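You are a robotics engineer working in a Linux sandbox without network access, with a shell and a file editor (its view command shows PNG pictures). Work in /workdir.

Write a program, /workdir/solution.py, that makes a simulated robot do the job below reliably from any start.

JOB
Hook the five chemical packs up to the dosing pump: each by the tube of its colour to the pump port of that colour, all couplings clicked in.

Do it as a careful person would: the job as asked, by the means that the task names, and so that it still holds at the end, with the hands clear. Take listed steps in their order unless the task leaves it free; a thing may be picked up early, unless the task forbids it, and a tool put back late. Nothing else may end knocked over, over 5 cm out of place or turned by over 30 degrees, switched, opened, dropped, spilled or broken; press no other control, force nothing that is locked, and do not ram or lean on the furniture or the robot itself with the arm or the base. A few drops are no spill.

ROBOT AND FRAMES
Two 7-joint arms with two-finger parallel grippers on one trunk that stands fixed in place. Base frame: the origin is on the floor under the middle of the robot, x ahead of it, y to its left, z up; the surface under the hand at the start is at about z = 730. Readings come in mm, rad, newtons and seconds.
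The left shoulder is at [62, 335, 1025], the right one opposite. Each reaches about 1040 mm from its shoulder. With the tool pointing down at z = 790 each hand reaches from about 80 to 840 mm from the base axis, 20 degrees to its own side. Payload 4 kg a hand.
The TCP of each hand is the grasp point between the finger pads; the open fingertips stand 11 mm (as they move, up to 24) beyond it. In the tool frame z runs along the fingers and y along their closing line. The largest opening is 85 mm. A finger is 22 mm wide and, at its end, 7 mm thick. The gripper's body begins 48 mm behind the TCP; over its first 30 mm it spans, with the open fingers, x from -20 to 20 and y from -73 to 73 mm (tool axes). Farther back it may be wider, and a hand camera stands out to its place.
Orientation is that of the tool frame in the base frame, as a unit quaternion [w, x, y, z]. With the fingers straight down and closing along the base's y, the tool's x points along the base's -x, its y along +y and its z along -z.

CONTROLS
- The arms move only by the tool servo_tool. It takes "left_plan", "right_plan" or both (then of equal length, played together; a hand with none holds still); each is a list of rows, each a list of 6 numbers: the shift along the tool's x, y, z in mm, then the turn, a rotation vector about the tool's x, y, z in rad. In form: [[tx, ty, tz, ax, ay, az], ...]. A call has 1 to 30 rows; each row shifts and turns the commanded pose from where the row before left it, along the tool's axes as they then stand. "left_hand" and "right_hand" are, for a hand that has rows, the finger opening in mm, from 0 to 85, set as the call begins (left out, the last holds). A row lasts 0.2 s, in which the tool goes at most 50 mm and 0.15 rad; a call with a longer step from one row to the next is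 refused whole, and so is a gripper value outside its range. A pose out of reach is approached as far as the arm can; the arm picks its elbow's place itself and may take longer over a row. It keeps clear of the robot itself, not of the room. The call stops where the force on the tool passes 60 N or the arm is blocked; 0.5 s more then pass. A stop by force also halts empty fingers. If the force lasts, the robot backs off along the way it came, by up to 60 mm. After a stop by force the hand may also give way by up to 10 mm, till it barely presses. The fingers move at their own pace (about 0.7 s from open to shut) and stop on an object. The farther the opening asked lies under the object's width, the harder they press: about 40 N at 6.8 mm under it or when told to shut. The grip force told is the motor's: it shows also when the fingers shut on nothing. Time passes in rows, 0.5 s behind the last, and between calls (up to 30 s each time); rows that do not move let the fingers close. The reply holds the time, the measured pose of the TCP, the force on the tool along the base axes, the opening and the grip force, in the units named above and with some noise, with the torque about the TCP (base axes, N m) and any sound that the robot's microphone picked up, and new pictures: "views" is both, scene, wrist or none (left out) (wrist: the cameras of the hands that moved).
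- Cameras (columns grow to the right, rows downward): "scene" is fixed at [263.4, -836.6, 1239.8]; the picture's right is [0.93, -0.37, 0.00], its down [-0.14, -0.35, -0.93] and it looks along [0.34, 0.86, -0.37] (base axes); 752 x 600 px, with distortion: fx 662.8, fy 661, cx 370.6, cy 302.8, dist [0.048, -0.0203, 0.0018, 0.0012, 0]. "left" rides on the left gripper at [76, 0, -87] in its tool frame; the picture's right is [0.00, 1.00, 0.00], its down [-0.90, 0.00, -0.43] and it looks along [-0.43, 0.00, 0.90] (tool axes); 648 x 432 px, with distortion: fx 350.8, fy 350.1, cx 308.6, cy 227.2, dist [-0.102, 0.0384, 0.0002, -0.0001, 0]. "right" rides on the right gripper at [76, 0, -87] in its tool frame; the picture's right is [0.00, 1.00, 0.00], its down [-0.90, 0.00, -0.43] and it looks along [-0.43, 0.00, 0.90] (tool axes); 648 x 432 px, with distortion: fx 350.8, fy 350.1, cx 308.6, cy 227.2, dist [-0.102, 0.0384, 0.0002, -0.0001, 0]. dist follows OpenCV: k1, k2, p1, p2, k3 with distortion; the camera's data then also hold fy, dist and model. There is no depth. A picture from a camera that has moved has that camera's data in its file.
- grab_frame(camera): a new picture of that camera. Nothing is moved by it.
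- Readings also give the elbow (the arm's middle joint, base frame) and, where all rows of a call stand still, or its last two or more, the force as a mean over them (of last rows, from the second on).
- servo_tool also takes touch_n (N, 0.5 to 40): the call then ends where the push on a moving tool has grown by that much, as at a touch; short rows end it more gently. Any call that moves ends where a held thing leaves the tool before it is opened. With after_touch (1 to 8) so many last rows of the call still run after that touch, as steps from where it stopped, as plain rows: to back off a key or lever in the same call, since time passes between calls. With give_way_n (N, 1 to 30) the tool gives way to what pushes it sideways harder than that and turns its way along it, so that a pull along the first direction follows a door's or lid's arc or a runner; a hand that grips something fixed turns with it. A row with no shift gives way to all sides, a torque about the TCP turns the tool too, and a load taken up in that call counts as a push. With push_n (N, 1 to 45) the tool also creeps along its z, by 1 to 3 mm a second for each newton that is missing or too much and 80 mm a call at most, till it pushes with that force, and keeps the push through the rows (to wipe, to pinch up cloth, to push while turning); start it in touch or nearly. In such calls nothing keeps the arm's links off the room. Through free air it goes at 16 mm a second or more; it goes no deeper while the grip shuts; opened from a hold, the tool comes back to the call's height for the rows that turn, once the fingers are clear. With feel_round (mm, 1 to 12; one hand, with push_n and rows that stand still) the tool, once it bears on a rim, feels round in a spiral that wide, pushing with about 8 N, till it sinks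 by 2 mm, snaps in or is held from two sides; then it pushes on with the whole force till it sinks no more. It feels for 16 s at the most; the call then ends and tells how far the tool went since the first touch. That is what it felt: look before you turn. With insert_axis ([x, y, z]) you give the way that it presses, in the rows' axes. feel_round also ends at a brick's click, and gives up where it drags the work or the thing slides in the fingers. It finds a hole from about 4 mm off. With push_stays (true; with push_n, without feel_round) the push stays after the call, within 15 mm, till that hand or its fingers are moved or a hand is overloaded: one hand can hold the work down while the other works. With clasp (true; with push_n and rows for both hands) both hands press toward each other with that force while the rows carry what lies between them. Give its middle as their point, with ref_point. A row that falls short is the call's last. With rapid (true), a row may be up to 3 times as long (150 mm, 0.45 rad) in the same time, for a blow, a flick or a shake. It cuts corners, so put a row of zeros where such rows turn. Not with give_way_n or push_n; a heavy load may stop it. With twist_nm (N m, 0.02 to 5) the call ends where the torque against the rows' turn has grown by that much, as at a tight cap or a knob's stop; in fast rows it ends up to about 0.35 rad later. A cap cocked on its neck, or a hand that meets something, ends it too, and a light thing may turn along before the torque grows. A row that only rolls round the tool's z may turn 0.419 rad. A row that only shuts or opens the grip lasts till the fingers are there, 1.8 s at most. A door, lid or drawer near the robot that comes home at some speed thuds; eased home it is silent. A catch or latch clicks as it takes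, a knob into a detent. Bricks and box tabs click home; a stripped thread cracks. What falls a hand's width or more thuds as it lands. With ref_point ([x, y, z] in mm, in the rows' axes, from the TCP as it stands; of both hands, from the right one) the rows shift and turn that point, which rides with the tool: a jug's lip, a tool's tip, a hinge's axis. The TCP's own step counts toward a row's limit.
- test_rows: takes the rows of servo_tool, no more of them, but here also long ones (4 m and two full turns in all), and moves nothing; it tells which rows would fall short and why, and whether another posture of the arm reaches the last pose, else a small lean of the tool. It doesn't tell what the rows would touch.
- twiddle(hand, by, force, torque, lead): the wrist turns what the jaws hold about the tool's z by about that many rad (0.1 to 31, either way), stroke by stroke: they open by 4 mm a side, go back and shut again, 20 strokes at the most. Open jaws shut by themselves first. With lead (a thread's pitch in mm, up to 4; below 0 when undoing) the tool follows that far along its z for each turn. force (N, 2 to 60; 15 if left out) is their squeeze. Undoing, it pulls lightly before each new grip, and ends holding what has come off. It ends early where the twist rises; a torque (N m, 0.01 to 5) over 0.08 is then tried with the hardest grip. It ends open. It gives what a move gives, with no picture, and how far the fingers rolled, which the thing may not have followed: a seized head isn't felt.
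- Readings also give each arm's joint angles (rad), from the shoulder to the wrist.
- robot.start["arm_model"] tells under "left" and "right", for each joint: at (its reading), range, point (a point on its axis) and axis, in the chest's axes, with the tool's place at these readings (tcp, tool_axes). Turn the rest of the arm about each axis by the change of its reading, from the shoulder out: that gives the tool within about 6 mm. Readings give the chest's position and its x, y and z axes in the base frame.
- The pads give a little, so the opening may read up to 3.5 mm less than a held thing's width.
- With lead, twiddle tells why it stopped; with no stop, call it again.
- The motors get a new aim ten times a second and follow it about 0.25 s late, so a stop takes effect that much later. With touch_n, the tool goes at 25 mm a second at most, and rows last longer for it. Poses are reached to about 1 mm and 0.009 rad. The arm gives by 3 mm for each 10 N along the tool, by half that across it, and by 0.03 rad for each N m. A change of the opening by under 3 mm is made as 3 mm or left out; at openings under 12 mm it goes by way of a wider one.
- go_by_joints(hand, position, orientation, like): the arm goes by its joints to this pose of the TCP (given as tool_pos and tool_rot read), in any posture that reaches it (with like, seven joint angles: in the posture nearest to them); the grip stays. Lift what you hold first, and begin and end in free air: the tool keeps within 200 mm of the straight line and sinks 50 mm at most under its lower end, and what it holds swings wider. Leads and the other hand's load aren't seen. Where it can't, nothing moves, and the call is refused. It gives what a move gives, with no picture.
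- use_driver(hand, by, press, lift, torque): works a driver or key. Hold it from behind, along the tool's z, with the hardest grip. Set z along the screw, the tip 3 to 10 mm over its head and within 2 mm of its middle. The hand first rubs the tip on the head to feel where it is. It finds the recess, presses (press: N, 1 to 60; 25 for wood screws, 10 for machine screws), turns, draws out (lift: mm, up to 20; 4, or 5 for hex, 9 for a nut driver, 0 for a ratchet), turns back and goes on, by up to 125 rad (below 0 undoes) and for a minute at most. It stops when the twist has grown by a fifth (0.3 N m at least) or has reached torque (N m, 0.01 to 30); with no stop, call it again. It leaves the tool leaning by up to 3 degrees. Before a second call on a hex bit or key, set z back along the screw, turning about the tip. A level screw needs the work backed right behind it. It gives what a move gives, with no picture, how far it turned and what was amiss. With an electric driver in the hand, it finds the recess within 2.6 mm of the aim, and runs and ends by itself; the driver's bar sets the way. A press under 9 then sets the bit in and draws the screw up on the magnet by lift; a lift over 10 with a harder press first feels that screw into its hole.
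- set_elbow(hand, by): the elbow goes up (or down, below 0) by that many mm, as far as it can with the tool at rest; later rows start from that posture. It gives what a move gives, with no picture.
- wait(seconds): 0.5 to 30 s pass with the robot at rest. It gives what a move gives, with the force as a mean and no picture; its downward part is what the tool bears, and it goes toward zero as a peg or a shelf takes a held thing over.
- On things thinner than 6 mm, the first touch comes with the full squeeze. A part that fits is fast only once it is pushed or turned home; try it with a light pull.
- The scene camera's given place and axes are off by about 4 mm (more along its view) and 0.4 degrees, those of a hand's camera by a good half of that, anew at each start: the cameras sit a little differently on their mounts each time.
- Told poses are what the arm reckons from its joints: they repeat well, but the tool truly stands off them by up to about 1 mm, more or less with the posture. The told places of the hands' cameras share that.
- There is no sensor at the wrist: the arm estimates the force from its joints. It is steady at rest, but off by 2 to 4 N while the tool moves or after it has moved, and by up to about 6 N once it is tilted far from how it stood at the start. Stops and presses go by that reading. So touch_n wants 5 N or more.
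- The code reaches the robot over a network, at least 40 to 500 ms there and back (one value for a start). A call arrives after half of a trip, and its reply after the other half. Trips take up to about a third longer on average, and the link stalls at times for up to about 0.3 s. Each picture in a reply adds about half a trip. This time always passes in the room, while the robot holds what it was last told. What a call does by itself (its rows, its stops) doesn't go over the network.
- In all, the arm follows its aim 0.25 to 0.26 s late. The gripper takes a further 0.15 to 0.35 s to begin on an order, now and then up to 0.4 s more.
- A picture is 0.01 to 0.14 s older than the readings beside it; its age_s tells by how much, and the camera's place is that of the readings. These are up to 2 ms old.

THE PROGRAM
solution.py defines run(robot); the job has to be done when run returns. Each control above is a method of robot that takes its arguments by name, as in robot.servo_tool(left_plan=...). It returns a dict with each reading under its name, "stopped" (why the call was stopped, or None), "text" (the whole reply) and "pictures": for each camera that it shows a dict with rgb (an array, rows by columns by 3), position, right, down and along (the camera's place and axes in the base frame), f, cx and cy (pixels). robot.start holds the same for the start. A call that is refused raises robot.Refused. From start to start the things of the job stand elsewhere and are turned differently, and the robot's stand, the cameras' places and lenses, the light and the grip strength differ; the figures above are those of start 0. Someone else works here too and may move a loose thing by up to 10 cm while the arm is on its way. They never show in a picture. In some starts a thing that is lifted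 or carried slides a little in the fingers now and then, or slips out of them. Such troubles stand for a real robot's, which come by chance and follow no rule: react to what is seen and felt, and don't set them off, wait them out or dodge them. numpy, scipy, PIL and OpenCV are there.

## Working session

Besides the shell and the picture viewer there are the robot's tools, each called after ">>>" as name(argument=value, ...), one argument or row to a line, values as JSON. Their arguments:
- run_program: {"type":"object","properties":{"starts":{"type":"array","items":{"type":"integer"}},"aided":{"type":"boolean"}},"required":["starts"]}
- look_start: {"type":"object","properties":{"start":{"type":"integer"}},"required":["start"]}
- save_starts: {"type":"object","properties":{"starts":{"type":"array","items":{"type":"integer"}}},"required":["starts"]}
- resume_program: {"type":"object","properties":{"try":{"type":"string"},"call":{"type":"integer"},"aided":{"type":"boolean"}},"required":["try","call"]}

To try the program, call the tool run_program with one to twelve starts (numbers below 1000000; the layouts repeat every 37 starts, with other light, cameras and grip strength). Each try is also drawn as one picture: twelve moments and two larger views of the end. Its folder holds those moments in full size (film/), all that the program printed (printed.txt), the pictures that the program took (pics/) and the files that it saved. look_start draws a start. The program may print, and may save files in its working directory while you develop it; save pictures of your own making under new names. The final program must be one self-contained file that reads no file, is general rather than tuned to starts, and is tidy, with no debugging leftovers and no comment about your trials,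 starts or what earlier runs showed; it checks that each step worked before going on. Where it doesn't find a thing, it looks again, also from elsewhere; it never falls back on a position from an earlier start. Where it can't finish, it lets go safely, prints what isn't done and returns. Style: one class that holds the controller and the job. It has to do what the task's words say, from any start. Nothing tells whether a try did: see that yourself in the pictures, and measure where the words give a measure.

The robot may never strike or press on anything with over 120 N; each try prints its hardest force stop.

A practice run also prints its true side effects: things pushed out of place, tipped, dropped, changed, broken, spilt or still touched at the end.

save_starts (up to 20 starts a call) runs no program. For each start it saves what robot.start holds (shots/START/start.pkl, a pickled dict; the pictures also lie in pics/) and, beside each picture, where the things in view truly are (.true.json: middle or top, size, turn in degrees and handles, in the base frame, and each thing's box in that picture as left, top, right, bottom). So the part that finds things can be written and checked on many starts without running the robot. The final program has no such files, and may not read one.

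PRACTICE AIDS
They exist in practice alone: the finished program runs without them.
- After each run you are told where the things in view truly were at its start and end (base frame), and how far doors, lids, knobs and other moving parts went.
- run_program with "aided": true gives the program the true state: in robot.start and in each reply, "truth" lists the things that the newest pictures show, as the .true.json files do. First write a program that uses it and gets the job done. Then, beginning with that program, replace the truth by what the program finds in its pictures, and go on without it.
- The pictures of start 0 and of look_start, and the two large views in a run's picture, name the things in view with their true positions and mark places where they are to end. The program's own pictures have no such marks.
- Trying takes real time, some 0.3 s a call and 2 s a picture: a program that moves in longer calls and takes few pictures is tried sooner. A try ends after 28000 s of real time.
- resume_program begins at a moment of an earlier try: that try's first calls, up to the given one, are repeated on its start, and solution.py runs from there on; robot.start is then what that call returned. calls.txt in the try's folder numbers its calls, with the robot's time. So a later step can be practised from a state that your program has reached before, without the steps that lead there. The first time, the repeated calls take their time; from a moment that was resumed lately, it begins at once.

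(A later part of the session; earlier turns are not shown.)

View /workdir/v/a.png

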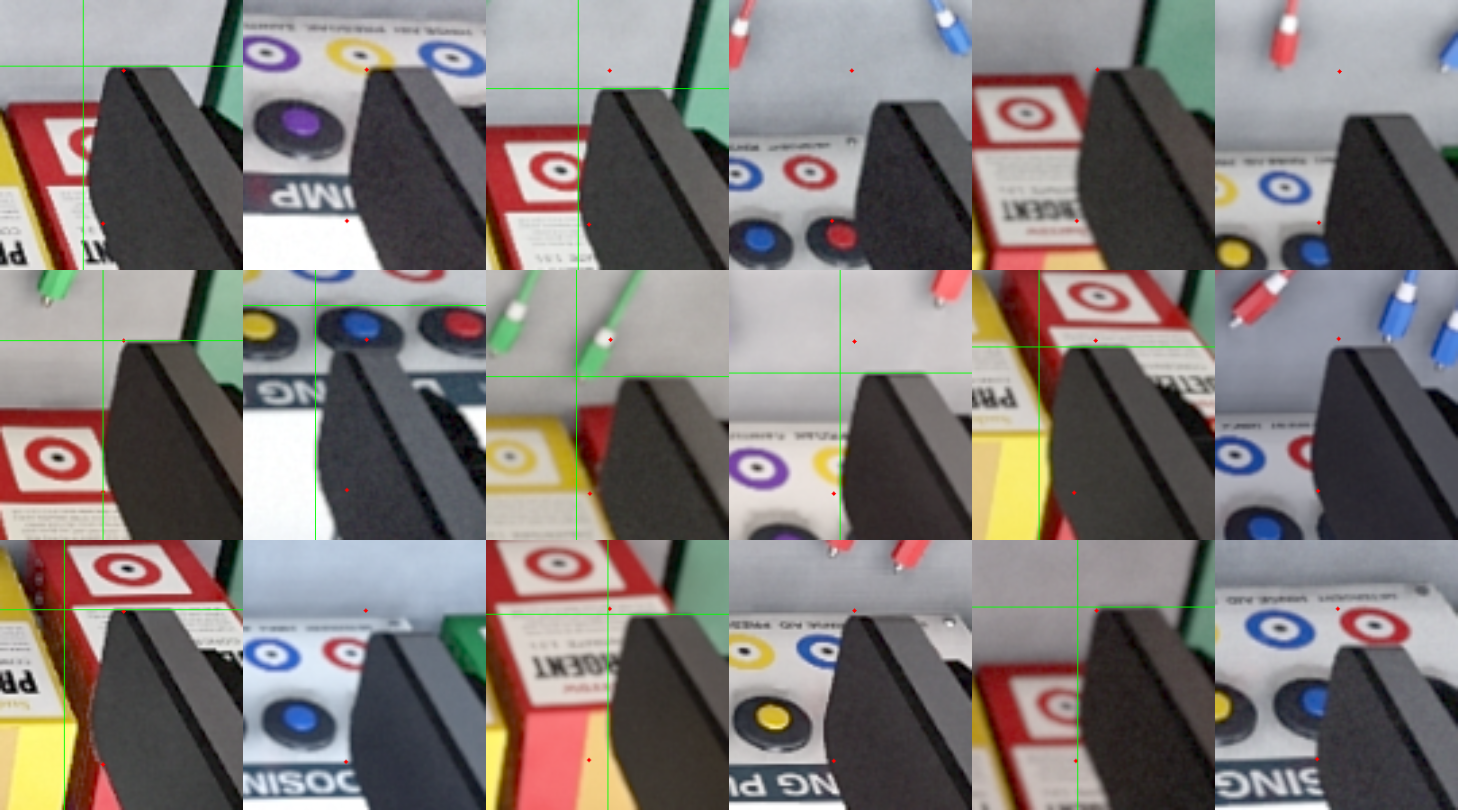

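```bash
cd /workdir && ls dev && cat dev/p0_head.py
```

```text
base.py
cam.py
cs.py
e1.py
e2.py
e3.py
e4.py
e5.py
e6.py
e7.py
kin.py
mont.py
p0_head.py
p1_see.py
t1.py
t2.py
"""Hooks five chemical packs up to a dosing pump, each by the tube of its colour.

The hand cameras find the ports and the loose couplings. One coupling at a time is
picked up, lined up with its port by sight and pushed home until it clicks. A coupling
that is covered, hemmed in or out of reach is first laid down in a better place.
Lengths are in mm, angles in rad, forces in N, all in the base frame unless noted.
"""
import itertools
import math
from types import SimpleNamespace as Record

import cv2
import numpy as np
from scipy.optimize import least_squares
from scipy.spatial.transform import Rotation

SIDES = {"left": 1, "right": -1}
UP = np.array([0.0, 0.0, 1.0])
TABLE = 730.0

# Colour: hue, and how far it may stray, in degrees.
HUES = {"red": (0, 16), "yellow": (53, 18), "green": (135, 28), "blue": (217, 22), "purple": (271, 24)}

# The parts of a coupling as (place along the axis from the body's middle, radius) at both ends.
BODY = ((-12.0, 8.1), (12.0, 8.1))
BOOT = ((-22.5, 4.5), (-12.0, 5.7))
STUB = ((-30.0, 3.1), (-22.5, 3.1))
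NOSE, PIN_TIP = 12.0, 21.5
LYING = TABLE + 7.5
TUBE_LENGTH = 540.0

# A port is a hole in a white disc in a coloured ring, on the upright front of a box.
PORT_HEIGHT = TABLE + 45.0
HOLE_RADIUS, DISC_RADIUS, RING_RADIUS = 3.5, 9.6, 18.0
# Box: width, depth, height, and how far its knobs stand out.
BOXES = {"pump": (300.0, 110.0, 170.0, 10.0), "pack": (88.0, 112.0, 160.0, 0.0)}

# The map of the table: its corner, cell size and cell counts along x and y.
MAP_CORNER, CELL, MAP_SHAPE = np.array([230.0, -720.0]), 1.5, (420, 960)

# The gripper, in the tool frame.
FINGER_TIP, FINGER_HALF_WIDTH = 24.0, 11.0
PAD_NEAR_CORNER, PAD_FAR_CORNER = (11.0, 11.0), (-11.0, 8.0)
TILT = math.radians(24)

# The arm: shoulder, upper arm, forearm and hand, and the joints' ranges.
SHOULDER = np.array([60.0, 335.0, 1025.0])
LINKS = (420.8, 314.3, 309.5)
JOINT_RANGE = np.array([3.05, 2.2, 3.05, 2.53, 3.05, 2.04, 3.05])
SWIVEL = math.radians(45)


def unit(vector):
    return vector / np.linalg.norm(vector, axis=-1, keepdims=True)


def wrap(angle):
    return (angle + np.pi) % (2 * np.pi) - np.pi


def ramp(value, low, high):
    """Goes from 0 at low to 1 at high."""
    return np.clip((value - low) / (high - low), 0.0, 1.0)


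def heading(yaw, pitch=0.0):
    return np.array([math.cos(yaw) * math.cos(pitch), math.sin(yaw) * math.cos(pitch), math.sin(pitch)])


def turn(axis, angle):
    return Rotation.from_euler(axis, angle).as_matrix()


def attitude(yaw, tilt, roll=0.0):
    """Tool axes with the fingers tilted from straight down toward the heading, then rolled about it."""
    return turn("z", yaw) @ turn("x", roll) @ turn("y", -tilt) @ np.diag([-1.0, 1.0, -1.0])


def project(view, points):
    """Pixels of points in the base frame."""
    local = (np.asarray(points) - view.pos) @ view.axes.T
    depth = np.maximum(local[..., 2], 1.0)
    x, y = (np.clip(local[..., i] / depth, -3.0, 3.0) for i in (0, 1))
    k1, k2, p1, p2, k3 = view.dist
    square = np.minimum(x * x + y * y, 2.0)
    gain = 1 + square * (k1 + square * (k2 + square * k3))
    u = x * gain + 2 * p1 * x * y + p2 * (square + 2 * x * x)
    v = y * gain + 2 * p2 * x * y + p1 * (square + 2 * y * y)
    return np.stack([u, v], -1) * np.diag(view.lens)[:2] + view.lens[:2, 2]


def rays(view, pixels):
    """Unit sight lines through pixels."""
    flat = cv2.undistortPointsIter(np.asarray(pixels, float).reshape(-1, 1, 2), view.lens, view.dist,
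                                   None, None, (cv2.TERM_CRITERIA_COUNT, 12, 0)).reshape(-1, 2)
    return unit(np.c_[flat, np.ones(len(flat))] @ view.axes)


def at_height(view, pixels, height):
    """Where the sight lines through pixels come down to a height."""
    lines = rays(view, pixels)
    return view.pos + lines * ((height - view.pos[2]) / np.minimum(lines[:, 2:], -1e-3))


def sample(image, pixels):
    """Values of an image at an array of pixels, zero outside it."""
    grid = np.asarray(pixels, np.float32)
    flat = grid.reshape(-1, grid.shape[-2], 2)
    return cv2.remap(image, flat, None, cv2.INTER_LINEAR).reshape(grid.shape[:-1])


def paint(image, pixels, value):
    """Fills the convex hull of some pixels."""
    cv2.fillConvexPoly(image, cv2.convexHull(np.round(pixels).astype(np.int32)), value)


def pixels_within(view, outline):
    """Rows and columns of the pixels in the convex hull of an outline."""
    mask = np.zeros(view.value.shape, np.uint8)
    paint(mask, outline, 1)
    return np.nonzero(mask)


def prism(centre, axis, ends):
    """Corners of an eight-sided part of a coupling."""
    across = unit(np.cross(UP, axis))
    angles = (np.arange(8)[:, None] + 0.5) * np.pi / 4
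    ring = np.cos(angles) * across + np.sin(angles) * np.cross(axis, across)
    return np.vstack([centre + along * axis + radius * ring for along, radius in ends])


def coverage(outline, pixels):
    """How much of each pixel lies in the convex hull of an outline, with a soft edge."""
    corners = outline[cv2.convexHull(outline.astype(np.float32), returnPoints=False)[:, 0]]
    edges = np.roll(corners, -1, 0) - corners
    normals = np.c_[edges[:, 1], -edges[:, 0]] / (np.linalg.norm(edges, axis=1, keepdims=True) + 1e-9)
    outside = (pixels @ normals.T - (corners * normals).sum(1)).max(1)
    return 0.5 - 0.5 * np.tanh(outside / 1.2)


def cells(points):
    """Map pixels (column, row) of points on the table."""
    return ((np.asarray(points)[..., :2] - MAP_CORNER) / CELL)[..., ::-1]


def patch(alongs, acrosses):
    """A grid of (along, across) offsets."""
    return np.array(list(itertools.product(alongs, acrosses)), float)


def placed(centre, yaw, offsets):
    """Points on the table at (along, across) offsets from a centre with a heading."""
    return np.asarray(centre)[..., None, :2] + offsets @ turn("z", yaw)[:2, :2].T


class Setback(Exception):
    """A step did not work out; the job goes on from a fresh look."""


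class Hookup:
    """The robot's controller and the job."""

    def __init__(self, robot):
        self.robot = robot
        self.state = robot.start
        self.mount = {hand: np.zeros(3) for hand in SIDES}
        self.ports = {}
        self.plugged = set()
        self.failures = {}
        self.holding = None
        self.table = None
        rows, columns = np.indices(MAP_SHAPE)
        self.grid = np.dstack([MAP_CORNER[0] + rows * CELL, MAP_CORNER[1] + columns * CELL,
                               np.full(MAP_SHAPE, TABLE + 5.0)])
```

```bash
cd /workdir && cat dev/p1_see.py
```

```text
    # ------------------------------------------------------------------ pictures

    def pose(self, hand):
        w, x, y, z = self.state[hand + "_tool_rot"]
        return np.array(self.state[hand + "_tool_pos"], float), Rotation.from_quat([x, y, z, w]).as_matrix()

    def width(self, hand):
        return self.state[hand + "_gripper_width"]

    def look(self, hand):
        return self.read(hand, self.robot.grab_frame(camera=hand)["pictures"][hand])

    def read(self, hand, picture):
        """A hand camera's picture, balanced on the grey table and split into the five colours."""
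        rgb = cv2.GaussianBlur(picture["rgb"].astype(np.float32), (0, 0), 0.5)
        some = rgb[::4, ::4].reshape(-1, 3)
        grey = some[(some.max(1) > 70) & (some.min(1) > 0.7 * some.max(1))]
        if len(grey):
            rgb /= np.median(grey, 0)
        hue, saturation, value = cv2.split(cv2.cvtColor(rgb, cv2.COLOR_RGB2HSV))
        vivid = ramp(saturation, 0.15, 0.55) * ramp(saturation * value, 0.04, 0.10)
        tints = {name: vivid * ramp(np.abs((hue - middle + 180) % 360 - 180), spread + 6, spread - 4)
                 for name, (middle, spread) in HUES.items()}
        tcp, tool = self.pose(hand)
        left, _, right = np.linalg.svd(np.array([picture["right"], picture["down"], picture["along"]], float))
        view = Record(hand=hand, tcp=tcp, tool=tool, axes=left @ right, dist=np.array(picture["dist"], float),
                      pos=np.array(picture["position"]) + tool @ self.mount[hand],
                      lens=np.array([[picture["f"], 0, picture["cx"]], [0, picture["fy"], picture["cy"]], [0, 0, 1]]),
                      value=value, saturation=saturation, tints=tints, tinted=sum(tints.values()))
        view.clear = self.unhidden(view, self.width(hand))
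        return view

    @staticmethod
    def unhidden(view, opening):
        """Mask of the pixels that the hand's own fingers leave free."""
        mask = np.ones(view.value.shape, np.float32)
        inner, tip = opening / 2, FINGER_TIP - 13.0 * (opening / 85.0) ** 2.5
        pad = ((tip, 11.5, inner, inner + 8), (tip - 14, 11.5, inner, inner + 16), (tip - 45, 11.5, inner, inner + 20))
        links = ((tip - 38, 20.0, inner + 2, inner + 30), (-60.0, 20.0, max(inner - 4, 9.0), 80.0))
        for side, part in itertools.product((-1, 1), (pad, links)):
            corners = np.array([(x, side * y, z) for z, half, *ys in part for x in (-half, half) for y in ys])
            paint(mask, project(view, view.tcp + corners @ view.tool.T), 0)
        return mask

    def pad_edges(self, view, side):
        """The picture's row of an open finger's black pad tip, and the column of its far edge."""
        inner = side * self.width(view.hand) / 2
        near, far = (project(view, view.tcp + view.tool @ (x, inner, z)) for x, z in (PAD_NEAR_CORNER, PAD_FAR_CORNER))
        steps = np.arange(-16, 22, 0.25)
        found = []
        for spot, outward, reach in ((near, (0, -1), 18), (far, (-side, 0), 14)):
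            window = spot + steps[:, None, None] * outward + np.arange(-reach, reach)[:, None] * np.abs(outward[::-1])
            darkest = sample(view.value, window).min(1)
            pad = darkest[:8].mean()
            rise = np.argmax(darkest > pad + 0.2)
            if pad > 0.35 or not 0 < rise < len(steps) - 24:
                return None
            ground = darkest[rise + 12:rise + 24].mean()
            if ground < 0.55:
                return None
            edge = steps[np.argmax(darkest > (pad + ground) / 2)]
            found.append(spot + edge * np.array(outward))
        return found[0][1], found[1][0]

    def check_mount(self, view):
        """Corrects the camera's told place by where its picture shows the open fingers."""
        seen = [self.pad_edges(view, side) for side in (-1, 1)]
        if None in seen:
            return False
        inner = self.width(view.hand) / 2

        def misses(shift):
            errors = []
            for side, (row, column) in zip((-1, 1), seen):
                near, far = (project(view, view.tcp + view.tool @ (np.array([x, side * inner, z]) - shift))
                             for x, z in (PAD_NEAR_CORNER, PAD_FAR_CORNER))
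                errors += [near[1] - row, far[0] - column]
            return errors

        fit = least_squares(misses, np.zeros(3))
        good = np.abs(fit.fun).max() < 2.5 and np.linalg.norm(fit.x) < 8.0
        if good:
            self.mount[view.hand] += fit.x
        return good

    # ------------------------------------------------------------------ ports

    @staticmethod
    def on_face(view, lines, pos, yaw):
        """Where sight lines meet a box's front, as (across, up) from its port."""
        normal = heading(yaw)
        spots = view.pos + lines * ((pos - view.pos) @ normal / np.maximum(lines @ normal, 1e-3))[:, None] - pos
        return spots @ heading(yaw + np.pi / 2), spots[:, 2]

    def fit_port(self, view, colour, pos, yaw):
        """Fits a port's ring to the picture. Gives the port's place and heading, and the misfit."""
        blur = 1.3 * np.linalg.norm(pos - view.pos) / view.lens[0, 0]
        outline = project(view, prism(pos, heading(yaw), ((0.0, RING_RADIUS + 5.0),)))
        rows, columns = pixels_within(view, outline)
        seen = view.tints[colour][rows, columns]
        weight = view.clear[rows, columns] * ramp(view.tinted[rows, columns] - seen, 0.5, 0.2)
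        if weight.sum() < 100:
            return pos, yaw, 1.0
        lines = rays(view, np.c_[columns, rows])

        def misses(guess):
            radius = np.hypot(*self.on_face(view, lines, pos + (guess[0], guess[1], 0), guess[2]))
            ring = (np.tanh((radius - DISC_RADIUS) / blur) - np.tanh((radius - RING_RADIUS) / blur)) / 2
            return np.r_[(ring - seen) * weight, 3.0 * (guess[2] - yaw)]

        fit = least_squares(misses, (0.0, 0.0, yaw), x_scale=(1, 1, 0.05), loss="soft_l1", f_scale=0.3, max_nfev=20)
        return pos + (fit.x[0], fit.x[1], 0), fit.x[2], np.abs(fit.fun[:-1]).sum() / weight.sum()

    def find_ports(self, view):
        """Notes every open port that the picture shows: a dark spot in white in a coloured ring."""
        smooth = cv2.GaussianBlur(view.value, (0, 0), 0.8)
        dip = cv2.GaussianBlur(cv2.morphologyEx(smooth, cv2.MORPH_BLACKHAT, np.ones((19, 19))), (0, 0), 1.5)
        rows, columns = np.nonzero((dip == cv2.dilate(dip, np.ones((5, 5)))) & (dip > 0.12) & (view.tinted < 0.6))
        if not len(rows):
            return
        spots = at_height(view, np.c_[columns, rows], PORT_HEIGHT)
        spots = spots[np.linalg.norm(spots - view.pos, axis=1) < 750]
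        if not len(spots):
            return
        angles = np.arange(12) * np.pi / 6
        circle = np.c_[0 * angles, np.cos(angles), np.sin(angles)]
        ring, disc, rim = (project(view, spots[:, None] + radius * circle) for radius in (13.8, 6.0, 22.0))
        inside = sample(view.clear, ring).mean(1) > 0.95
        for colour, tint in view.tints.items():
            match = sample(tint, ring).mean(1) - sample(tint, disc).mean(1) - sample(tint, rim).mean(1)
            for spot in spots[inside & (match > 0.4)]:
                pos, yaw, misfit = self.fit_port(view, colour, spot, 0.0)
                if misfit < 0.15:
                    border = project(view, pos + patch((-35, 35), (-15, 0, 15)) @ [heading(yaw + np.pi / 2), UP])
                    shown = sample(view.clear, border) > 0.9
                    if shown.sum() >= 2:
                        kind = "pack" if sample(tint, border)[shown].mean() > 0.4 else "pump"
                        self.note_port((colour, kind), pos, yaw, np.linalg.norm(pos - view.pos))

    def note_port(self, key, pos, yaw, distance):
        """Keeps the nearest sighting of a port, or a new one if the box has moved."""
        old = self.ports.get(key)
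        if old is None or distance < 1.2 * old.distance or np.linalg.norm(pos - old.pos) > 0.02 * distance:
            self.ports[key] = Record(pos=pos, yaw=yaw, distance=distance)

    def boxes(self):
        """The pump and the packs as (middle of the front at port height, heading, measures)."""
        found = [(port.pos, port.yaw, BOXES["pack"]) for (_, kind), port in self.ports.items() if kind == "pack"]
        row = np.array([port.pos for (_, kind), port in self.ports.items() if kind == "pump"])
        if len(row) > 1:
            found.append((row.mean(0), -math.atan(np.polyfit(row[:, 1], row[:, 0], 1)[0]), BOXES["pump"]))
        return found

    # ------------------------------------------------------------------ couplings

    def chart(self, view):
        """Lays a picture out on the map of the table."""
        clear = view.clear.copy()
        for front, yaw, (width, depth, height, _) in self.boxes():
            foot = placed(front, yaw, patch((-3, depth), (-width / 2 - 2, width / 2 + 2)))
            paint(clear, project(view, [(*xy, z) for xy in foot for z in (TABLE, TABLE + height)]), 0)
        for key in self.plugged:
            port = self.ports[key]
            paint(clear, project(view, prism(port.pos, heading(port.yaw), ((-38.0, 10.0), (0.0, 14.0)))), 0)
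        pixels = project(view, self.grid)
        seen = sample(clear, pixels)
        neutral = ramp(view.saturation, 0.3, 0.15)
        return Record(seen=seen > 0.9, steep=-unit(self.grid - view.pos)[..., 2],
                      tints={name: sample(tint, pixels) * seen for name, tint in view.tints.items()},
                      white=sample(neutral * ramp(view.value, 0.9, 1.25), pixels) * seen,
                      bare=sample(neutral * ramp(view.value, 0.3, 0.5), pixels) * seen)

    @staticmethod
    def draw_coupling(view, pixels, centre, axis):
        """How much of each pixel is a coupling's body, its white boot and the first bit of its tube."""
        body, boot, stub = (coverage(project(view, prism(centre, axis, part)), pixels) for part in (BODY, BOOT, STUB))
        if (view.pos - centre) @ axis < BOOT[1][0]:
            return body * (1 - boot), boot * (1 - stub), stub
        return body, boot * (1 - body), stub * (1 - boot)

    def fit_coupling(self, views, colour, centre, yaw):
        """Fits a coupling on the table to one or more pictures; its height and pitch need two."""
        guess = np.r_[centre, yaw, 0.0]
        stiffness = (1.5, 30.0) if len(views) == 1 else (0.15, 2.0)
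        for _ in range(2):
            windows = []
            for view in views:
                outline = prism(guess[:3], heading(*guess[3:]), ((-27.0, 8.0), (-12.0, 12.5), (17.0, 12.5)))
                rows, columns = pixels_within(view, project(view, outline))
                seen = view.tints[colour][rows, columns]
                weight = view.clear[rows, columns] * ramp(view.tinted[rows, columns] - seen, 0.4, 0.15)
                if weight.sum() < 60:
                    return None
                windows.append((view, np.c_[columns, rows].astype(float), seen, weight / math.sqrt(len(seen) / 600)))

            def misses(pose):
                errors = [[stiffness[0] * (pose[2] - LYING), stiffness[1] * pose[4]]]
                for view, pixels, seen, weight in windows:
                    body, _, stub = self.draw_coupling(view, pixels, pose[:3], heading(*pose[3:]))
                    errors.append((np.maximum(body, stub) - seen) * weight)
                return np.concatenate(errors)

            guess = least_squares(misses, guess, x_scale=(1, 1, 1, 0.05, 0.05), loss="soft_l1", f_scale=0.3,
                                  max_nfev=12, xtol=1e-5, ftol=1e-3).x
        view, pixels, seen, weight = windows[-1]
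        body, boot, stub = self.draw_coupling(view, pixels, guess[:3], heading(*guess[3:]))

        def mean(values, part):
            return float((values * part * weight).sum() / ((part * weight).sum() + 1e-6))

        ground = 1 - np.clip(body + boot + stub, 0, 1)
        value, saturation, tinted = (sample(layer, pixels) for layer in (view.value, view.saturation, view.tinted))
        core = ramp(boot, 0.7, 0.9)
        score = (mean(ramp(seen, 0.3, 0.7), ramp(body, 0.6, 0.8)) - 0.8 * mean(seen, ramp(ground, 0.8, 1.0))
                 - mean(saturation, core) + 0.25 * ramp(mean(value, core) / (mean(value, ground) + 1e-6), 1.0, 1.5)
                 + 0.3 * ramp((tinted * stub).sum() / (stub.sum() + 1e-6), 0.0, 0.5))
        return Record(colour=colour, centre=guess[:3], yaw=wrap(guess[3]), pitch=guess[4], score=score,
                      steep=-unit(guess[:3] - view.pos)[2])

    def find_couplings(self, view, chart, colour, near=None):
        """The loose couplings of a colour in a picture, the clearest first."""
        own = chart.tints[colour]
        filled = np.maximum(own, 0.5 * sum(chart.tints.values()))
        blobs = (cv2.blur(filled, (9, 9)) > 0.6) & (cv2.blur(own, (15, 15)) > 0.25)
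        if near is not None:
            blobs &= np.linalg.norm(self.grid[..., :2] - near[:2], axis=2) < 130
        spots = self.grid[blobs][::1 + blobs.sum() // 6000]
        if not len(spots):
            return []
        body = patch(range(-9, 10, 3), (-5, -2.5, 0, 2.5, 5))
        boot = patch((-15.5, -17.5, -19.5), (-2, 0, 2))
        stub = patch((-27, -30, -33), (-1.5, 0, 1.5))
        around = np.vstack([patch(range(-18, 13, 6), (-12.5, 12.5)), patch((19, 22), (-6, 0, 6))])
        yaws = np.arange(32) * np.pi / 16
        terms = ((filled, body, 1.0), (own, body, 0.5), (own, boot, -0.7), (chart.white, boot, 0.5),
                 (filled, stub, 0.3), (own, around, -1.0))
        match = np.array([sum(gain * sample(layer, cells(placed(spots, yaw, part))).mean(1)
                              for layer, part, gain in terms) for yaw in yaws])
        best = match.max(0)
        found = []
        for _ in range(4):
            index = best.argmax()
            if best[index] < 1.05:
                break
            best[np.linalg.norm(spots - spots[index], axis=1) < 13] = 0
            likeliest = yaws[match[:, index].argmax()]
            for yaw in (likeliest, likeliest + np.pi):
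                coupling = self.fit_coupling([view], colour, np.r_[spots[index, :2], LYING], yaw)
                if coupling and coupling.score > 1.0:
                    found.append(coupling)
                if not coupling or not 0.8 < coupling.score < 1.3:
                    break
        return self.distinct(sorted(found, key=lambda coupling: -coupling.score))

    @staticmethod
    def distinct(couplings):
        """Drops each sighting of a coupling but the first."""
        kept = []
        for coupling in couplings:
            coupling.boot = coupling.centre - 17.0 * heading(coupling.yaw)
            if all(np.linalg.norm(coupling.centre - other.centre) > 13 and np.linalg.norm(coupling.boot - other.boot) > 9
                   for other in kept):
                kept.append(coupling)
        return kept
```

```bash
cd /workdir && cat dev/kin.py dev/base.py dev/t1.py dev/t2.py dev/mont.py
```

```text
import sys; sys.path.insert(0,'/workdir/dev')
from base import *
def fk(m,q):
    R=np.eye(3);t=np.zeros(3);ax=[];pts=[]
    for i in range(7):
        a=np.array(m['axis'][i]);p=np.array(m['point'][i]); ax.append(R@a); pts.append(R@p+t)
        Q=Rot.from_rotvec(a/np.linalg.norm(a)*(q[i]-m['at'][i])).as_matrix()
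        t=R@(p-Q@p)+t; R=R@Q
    return R@np.array(m['tcp'])+t,R@np.array(m['tool_axes']).T,ax,pts
if __name__=='__main__':
    d=pickle.load(open('/workdir/shots/3/start.pkl','rb'))
    np.set_printoptions(precision=2,suppress=True)
    for h in ('right','left'):
        p,R,ax,pts=fk(d['arm_model'][h],np.zeros(7)); print(h,p,R.tolist()); print(np.c_[np.array(ax),np.array(pts)])
def Rz(a): return np.array([[math.cos(a),-math.sin(a),0],[math.sin(a),math.cos(a),0],[0,0,1]])
def Ry(a): return np.array([[math.cos(a),0,math.sin(a)],[0,1,0],[-math.sin(a),0,math.cos(a)]])
wrap=lambda a:(np.asarray(a)+np.pi)%(2*np.pi)-np.pi
def ik(side,p,R,sw,flip):
    S=np.array([60,335*side,1024.8]); L1,L2,L3=420.8,314.3,309.5
    W=p-L3*R[:,2]; d=np.linalg.norm(W-S)
    if d>L1+L2-1: return None
    u=(W-S)/d; up=np.array([0,0,1.])-u*u[2]; up/=np.linalg.norm(up); out=np.cross(up,u)*side
    a=(L1*L1-L2*L2+d*d)/(2*d); E=S+u*a+math.sqrt(L1*L1-a*a)*(up*math.cos(sw)+out*math.sin(sw))
    e=(E-S)/L1; f=(W-E)/L2
    a1=math.atan2(e[1],e[0]); q2=math.acos(e[2]); A=Rz(a1)@Ry(q2); g=A.T@f
    a3=math.atan2(g[1],g[0]); q4=math.acos(g[2]); A=A@Rz(a3)@Ry(q4)
    M=A.T@R@np.diag([-1,-1,1.]); a5=math.atan2(M[1,2],M[0,2]); q6=math.acos(M[2,2]); a7=math.atan2(M[2,1],-M[2,0])
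    if flip: a5+=np.pi;q6=-q6;a7+=np.pi
    return wrap([-side*a1,q2,side*a3,q4,side*a5,q6,side*a7]),E,d
LIM=np.array([3.054,2.199,3.054,2.53,3.054,2.042,3.054])
import math, pickle
import numpy as np, cv2
from scipy.spatial.transform import Rotation as Rot

def qR(q):
    return Rot.from_quat([q[1],q[2],q[3],q[0]]).as_matrix()
def Rq(R):
    q=Rot.from_matrix(R).as_quat(); return [float(q[3]),float(q[0]),float(q[1]),float(q[2])]
def attitude(yaw,tilt,roll=0.0):
    base=np.array([[-1.,0,0],[0,1,0],[0,0,-1]])
    return Rot.from_euler('xyz',[roll,0,yaw]).as_matrix()@Rot.from_euler('y',-tilt).as_matrix()@base
D=math.radians
class B:
    def __init__(s,robot):
        s.r=robot; s.st=robot.start; s.log=[]
    def pose(s,h):
        return np.array(s.st[h+'_tool_pos'],float), qR(s.st[h+'_tool_rot'])
    def rows(s,h,way,step=45,turn=0.13):
        p,R=s.pose(h); out=[]
        for q,Q in way:
            q=np.array(q,float)
            rv=Rot.from_matrix(R.T@Q).as_rotvec()
            n=max(1,int(math.ceil(max(np.linalg.norm(q-p)/step,np.linalg.norm(rv)/turn))))
            d=(q-p)/n; dR=Rot.from_rotvec(rv/n).as_matrix()
            for i in range(n):
                out.append([*map(float,R.T@d),*map(float,rv/n)]); R=R@dR
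            p=q
        return out
    def go(s,h,way,step=45,turn=0.13,hand=None,tail=0,**k):
        rows=s.rows(h,way,step,turn)+[[0]*6]*tail
        for i in range(0,len(rows),30):
            a={h+'_plan':rows[i:i+30]}
            if hand is not None: a[h+'_hand']=hand
            s.st=s.r.servo_tool(**a,**k)
            if s.st['stopped']: break
        s.show(h,way[-1])
        return s.st
    def show(s,h,goal=None):
        p,R=s.pose(h)
        e=''
        if goal is not None: e=f"err {np.round(p-goal[0],1)} {np.round(np.degrees(Rot.from_matrix(R@goal[1].T).as_rotvec()),2)}"
        print(f"t{s.st['time_s']:.1f} {h[0]} {p} {e} F{s.st[h+'_contact_force']} w{s.st[h+'_gripper_width']} g{s.st[h+'_gripper_force']} {s.st['stopped'] or ''} {[ (k,v) for k,v in s.st.items() if 'sound' in k or 'heard' in k] or ''}")
    def grip(s,h,w,n=4):
        s.st=s.r.servo_tool(**{h+'_plan':[[0]*6]*n,h+'_hand':w}); s.show(h)
    def pic(s,c,tag=''):
        o=s.r.grab_frame(camera=c)
        p=o['pictures'][c]
        s.log.append(dict(cam=c,tag=tag,pic=p,st={k:v for k,v in s.st.items() if k not in('pictures',)},truth=o.get('truth')))
        return p
    def save(s):
        pickle.dump(s.log,open('log.pkl','wb'))
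import sys,json,pickle,time
exec(open('/workdir/dev/p0_head.py').read()+open('/workdir/dev/p1_see.py').read())
np.set_printoptions(precision=1,suppress=True)
M=[];E=[];Y=[];sc=[];FA=[]
for s in eval(sys.argv[1]):
    d=pickle.load(open(f'shots/{s}/start.pkl','rb')); j=Hookup(Record(start=d)); t0=time.time()
    T={}
    for c in ['scene','right','left']:
        for t in json.load(open(f'/workdir/shots/{s}/pics/000_{c}.true.json'))['things']: T[(t['name'],tuple(t['centre']))]=t
    V=[]
    for h in SIDES:
        if j.check_mount(j.read(h,d['pictures'][h])): M.append(j.mount[h])
        V.append(j.read(h,d['pictures'][h])); j.find_ports(V[-1])
    msg=''
    for t in T.values():
        col={'delimer pack':'green','rinse aid pack':'blue','presoak pack':'yellow'}.get(t['name'])
        key=(col,'pack') if col else ('yellow','pump') if 'pump' in t['name'] else None
        if key in j.ports:
            y=math.radians(t['yaw']+90); p=np.array(t['centre'])-heading(y)*(56 if col else 50.5); q=j.ports[key]
            Y.append([*(q.pos-p)[:2],math.degrees(q.yaw-y)])
    F=[]
    for v in V:
        ch=j.chart(v)
        for c in HUES: F+=j.find_couplings(v,ch,c)
    C=[t for t in T.values() if 'coupling' in t['name']]; hit=set()
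    px=np.median([p.pos[0] for p in j.ports.values()]); yc=np.mean([t['centre'][1] for t in C])
    for f in F:
        if f.centre[0]>px-25 or abs(f.centre[1]-yc)>470: continue
        k=min(range(len(C)),key=lambda i:np.linalg.norm(np.array(C[i]['centre'])-f.centre)+(0 if f.colour in C[i]['name'] else 1e3))
        e=f.centre-C[k]['centre']; dy=math.degrees(wrap(f.yaw-math.radians(C[k]['yaw']%180-90)))
        if np.linalg.norm(e)>12 or abs(dy)>25: FA.append((s,f.colour,f.centre,np.linalg.norm(e),dy,f.feat))
        else: hit.add(k); E.append([e[0],e[1],dy]); sc.append(f.feat)
    miss=[(C[k]['name'][0],C[k]['centre'][:2]) for k in range(len(C)) if k not in hit]
    if miss: print(s,len(j.ports),'miss',miss,msg,f'{time.time()-t0:.1f}s')
for n,a in (('mount',M),('port',Y),('coup',E)): print(n,len(a),np.median(a,0),np.std(a,0),np.abs(a).max(0))
print(np.percentile(sc,[0,1,10,50,90,99,100],axis=0).T*100); print(np.percentile([f[-1] for f in FA],[0,1,10,50,90,99,100],axis=0).T*100); pickle.dump((sc,FA),open('/tmp/f.pkl','wb'))
import sys,json,pickle,time
exec(open('/workdir/dev/p0_head.py').read()+open('/workdir/dev/p1_see.py').read())
sys.path.insert(0,'dev'); from mont import mont
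ims=[]
for s in range(1,19):
    d=pickle.load(open(f'shots/{s}/start.pkl','rb')); j=Hookup(Record(start=d))
    h='left' if s%2 else 'right'; v=j.read(h,d['pictures'][h]); im=d['pictures'][h]['rgb'][:,:,::-1].copy()
    side=1
    near, far = (project(v, v.tcp + v.tool @ (x, 42.6, z)) for x, z in (PAD_NEAR_CORNER, PAD_FAR_CORNER))
    x0,y0=int(near[0])-45,int(near[1])-25
    im=cv2.resize((255*(im[y0:y0+100,x0:x0+90]/255)**.6).astype(np.uint8),None,fx=3,fy=3)
    for p in (near,far): cv2.circle(im,(int((p[0]-x0+.5)*3),int((p[1]-y0+.5)*3)),2,(0,0,255),-1)
    e=j.pad_edges(v,1)
    if e: cv2.line(im,(0,int((e[0]-y0+.5)*3)),(300,int((e[0]-y0+.5)*3)),(0,255,0)); cv2.line(im,(int((e[1]-x0+.5)*3),0),(int((e[1]-x0+.5)*3),300),(0,255,0))
    ims.append(im)
mont(ims,6,'v/a.png',0.9)
import sys,pickle,cv2,numpy as np
def mont(ims,cols,out,scale=1.0):
    ims=[cv2.resize(i,None,fx=scale,fy=scale,interpolation=cv2.INTER_AREA if scale<1 else cv2.INTER_CUBIC) for i in ims]
    H=max(i.shape[0] for i in ims); W=max(i.shape[1] for i in ims)
    ims=[cv2.copyMakeBorder(i,0,H-i.shape[0],0,W-i.shape[1],0) for i in ims]
    while len(ims)%cols: ims.append(ims[0]*0)
    cv2.imwrite(out,np.vstack([np.hstack(ims[i:i+cols]) for i in range(0,len(ims),cols)]))
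def up(e):
    im=np.ascontiguousarray(e['pic']['rgb'][:,:,::-1])
    return im if e['cam']=='scene' else np.ascontiguousarray(im[::-1,::-1])
if __name__=='__main__':
    L=pickle.load(open(sys.argv[1]+'/log.pkl','rb')); idx=eval(sys.argv[2]); cols=int(sys.argv[3]); sc=float(sys.argv[4])
    ims=[]
    for i in idx:
        im=up(L[i]).copy()
        if len(sys.argv)>5:
            x0,y0,x1,y1=eval(sys.argv[5]); im=im[y0:y1,x0:x1].copy()
        cv2.putText(im,f"{i} {L[i]['tag']}",(3,14),0,0.45,(255,0,255),1); ims.append(im)
    mont(ims,cols,'/workdir/v/a.png',sc)
```

View /workdir/start0/pics/000_scene.png

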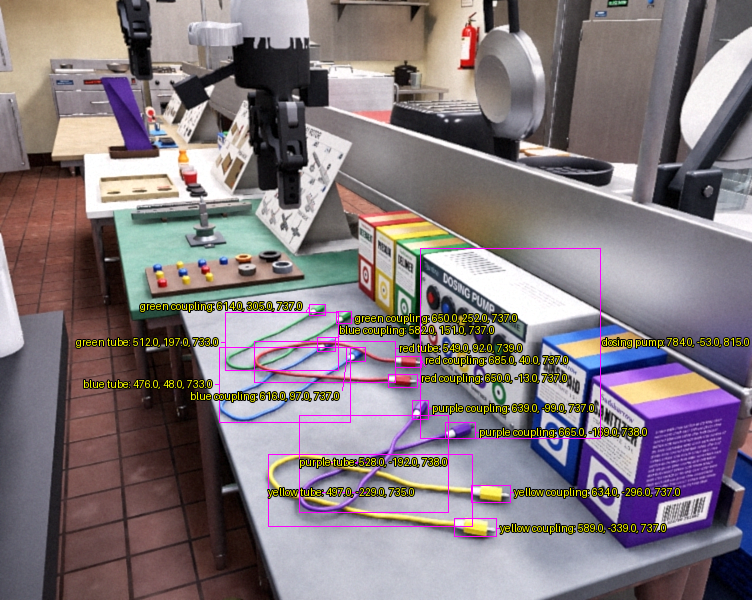

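View /workdir/start0/pics/000_right.png

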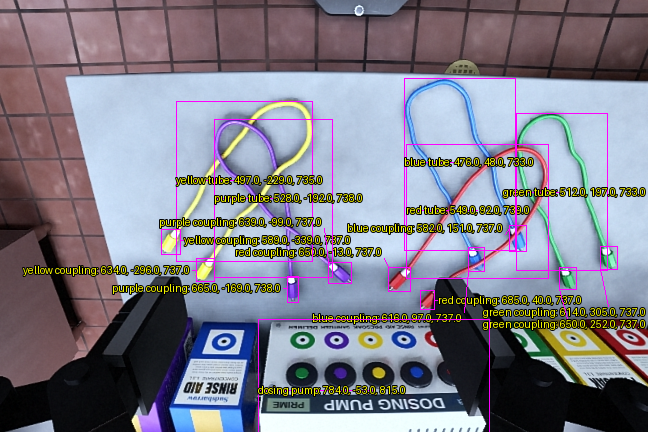

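```bash
cd /workdir && cat solution.py | sed -n '50,200p'; ls runs; ls runs/*9_start3; cat shots/3/pics/000_right.true.json | head -c 2500
```

```text
    def save(s):
        pickle.dump(s.log,open('log.pkl','wb'))
def Rz(a): return np.array([[math.cos(a),-math.sin(a),0],[math.sin(a),math.cos(a),0],[0,0,1]])
def Ry(a): return np.array([[math.cos(a),0,math.sin(a)],[0,1,0],[-math.sin(a),0,math.cos(a)]])
wrap=lambda a:(np.asarray(a)+np.pi)%(2*np.pi)-np.pi
def ik(side,p,R,sw,flip):
    S=np.array([60,335*side,1024.8]); L1,L2,L3=420.8,314.3,309.5
    W=p-L3*R[:,2]; d=np.linalg.norm(W-S)
    if d>L1+L2-1: return None
    u=(W-S)/d; up=np.array([0,0,1.])-u*u[2]; up/=np.linalg.norm(up); out=np.cross(up,u)*side
    a=(L1*L1-L2*L2+d*d)/(2*d); E=S+u*a+math.sqrt(L1*L1-a*a)*(up*math.cos(sw)+out*math.sin(sw))
    e=(E-S)/L1; f=(W-E)/L2
    a1=math.atan2(e[1],e[0]); q2=math.acos(e[2]); A=Rz(a1)@Ry(q2); g=A.T@f
    a3=math.atan2(g[1],g[0]); q4=math.acos(g[2]); A=A@Rz(a3)@Ry(q4)
    M=A.T@R@np.diag([-1,-1,1.]); a5=math.atan2(M[1,2],M[0,2]); q6=math.acos(M[2,2]); a7=math.atan2(M[2,1],-M[2,0])
    if flip: a5+=np.pi;q6=-q6;a7+=np.pi
    return wrap([-side*a1,q2,side*a3,q4,side*a5,q6,side*a7]),E,d
LIM=np.array([3.054,2.199,3.054,2.53,3.054,2.042,3.054])
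def swivel(s,h):
    side=1 if h=='left' else -1; p,R=s.pose(h)
    S=np.array([60,335*side,1024.8]); W=p-309.5*R[:,2]; u=(W-S)/np.linalg.norm(W-S)
    up=np.array([0,0,1.])-u*u[2]; up/=np.linalg.norm(up); out=np.cross(up,u)*side; e=np.array(s.st[h+'_elbow'])-S
    print('    sw',round(math.degrees(math.atan2(e@out,e@up))),s.st[h+'_joint angles'],s.st[h+'_elbow'])
def run(robot):
    s=B(robot); T=D(24)
    try:
        for h,sg in (('right',-1),('left',1)):
            p=np.array([480,sg*330,1080.]); R=attitude(0,D(0))
            q=ik(sg,p,R,D(45),1)[0]; print(np.round(q,2))
            try:
                s.st=robot.go_by_joints(hand=h,position=p.tolist(),orientation=Rq(R),like=q.tolist()); s.show(h); swivel(s,h)
            except robot.Refused as e: print('refused',e)
        h='right'
        for p,yaw,t in (((560,-300,1030),0,-18),((600,-400,820),0,24),((600,-400,820),60,24),((600,-400,820),-60,24),((500,-100,820),-60,24),((500,-100,820),60,24),((600,50,820),0,24),((560,-300,1030),0,-18)):
            s.go(h,[(p,attitude(D(yaw),D(t)))]); swivel(s,h)
    finally:
        s.save()
003_start3
004_start3
005_start3
006_start3
007_start3
008_start3
009_start3
calls.txt
film
film.png
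log.pkl
pics
printed.txt
solution.py
{"time_s": 0.0, "things": [{"name": "red tube", "centre": [455.0, 53.0, 733.0], "corners": [[348.0, 63.0, 733.0], [561.0, -9.0, 737.0], [589.0, 48.0, 737.0], [357.0, 101.0, 733.0]], "top_z": 737.0, "box": [413, 61, 516, 226]}, {"name": "red coupling", "centre": [607.0, 39.0, 737.0], "size": [15.0, 15.0, 44.0], "yaw": 63.0, "tilt": 90, "foot_top_z": [730.0, 745.0], "box": [433, 224, 451, 247]}, {"name": "red coupling", "centre": [578.0, -18.0, 737.0], "size": [15.0, 15.0, 44.0], "yaw": 63.0, "tilt": 90, "foot_top_z": [730.0, 745.0], "box": [401, 207, 419, 232]}, {"name": "yellow tube", "centre": [455.0, -276.0, 733.0], "corners": [[348.0, -253.0, 733.0], [562.0, -349.0, 737.0], [584.0, -289.0, 737.0], [367.0, -219.0, 733.0]], "top_z": 737.0, "box": [201, 60, 286, 224]}, {"name": "yellow coupling", "centre": [602.0, -295.0, 737.0], "size": [15.0, 15.0, 44.0], "yaw": 70.0, "tilt": 90, "foot_top_z": [730.0, 745.0], "box": [231, 221, 245, 245]}, {"name": "yellow coupling", "centre": [581.0, -355.0, 737.0], "size": [15.0, 15.0, 44.0], "yaw": 70.0, "tilt": 90, "foot_top_z": [730.0, 745.0], "box": [193, 209, 206, 233]}, {"name": "green tube", "centre": [479.0, 328.0, 733.0], "corners": [[376.0, 351.0, 733.0], [583.0, 250.0, 737.0], [607.0, 309.0, 737.0], [394.0, 391.0, 733.0]], "top_z": 737.0, "box": [561, 104, 650, 235]}, {"name": "green coupling", "centre": [625.0, 302.0, 737.0], "size": [15.0, 15.0, 44.0], "yaw": 67.0, "tilt": 90, "foot_top_z": [730.0, 745.0], "box": [575, 233, 594, 256]}, {"name": "green coupling", "centre": [601.0, 243.0, 737.0], "size": [15.0, 15.0, 44.0], "yaw": 67.0, "tilt": 90, "foot_top_z": [730.0, 745.0], "box": [548, 220, 567, 243]}, {"name": "blue tube", "centre": [414.0, 165.0, 733.0], "corners": [[310.0, 186.0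, 733.0], [513.0, 82.0, 737.0], [540.0, 140.0, 737.0], [338.0, 232.0, 733.0]], "top_z": 737.0, "box": [473, 34, 606, 199]}, {"name": "blue coupling", "centre": [558.0, 132.0, 737.0], "size": [15.0, 15.0, 44.0], "yaw": 65.0, "tilt": 90, "foot_top_z": [730.0, 745.0], "box": [492, 196, 511, 220]}, {"name": "blue coupling", "centre": [531.0, 74.0, 737.0], "size": [15.0, 15.0, 44.0], "yaw": 65.0, "tilt": 90, "foot_top_z": [730.0, 745.0], "box": [461, 179, 480, 205]}, {"name": "purple tube", "centre": [455.0, -110.0, 733.0], "corners": [[347.0, -94.0, 733.0], [567.0, -175.0, 737.0], [584.0, -114.0, 737.0], [363.0, -59.0, 733.0]], "top_z": 737.0, "box": [310, 59, 402, 224]}, {"name": "purple coupling", "centre": [603.0, -119.0, 737.0]
```

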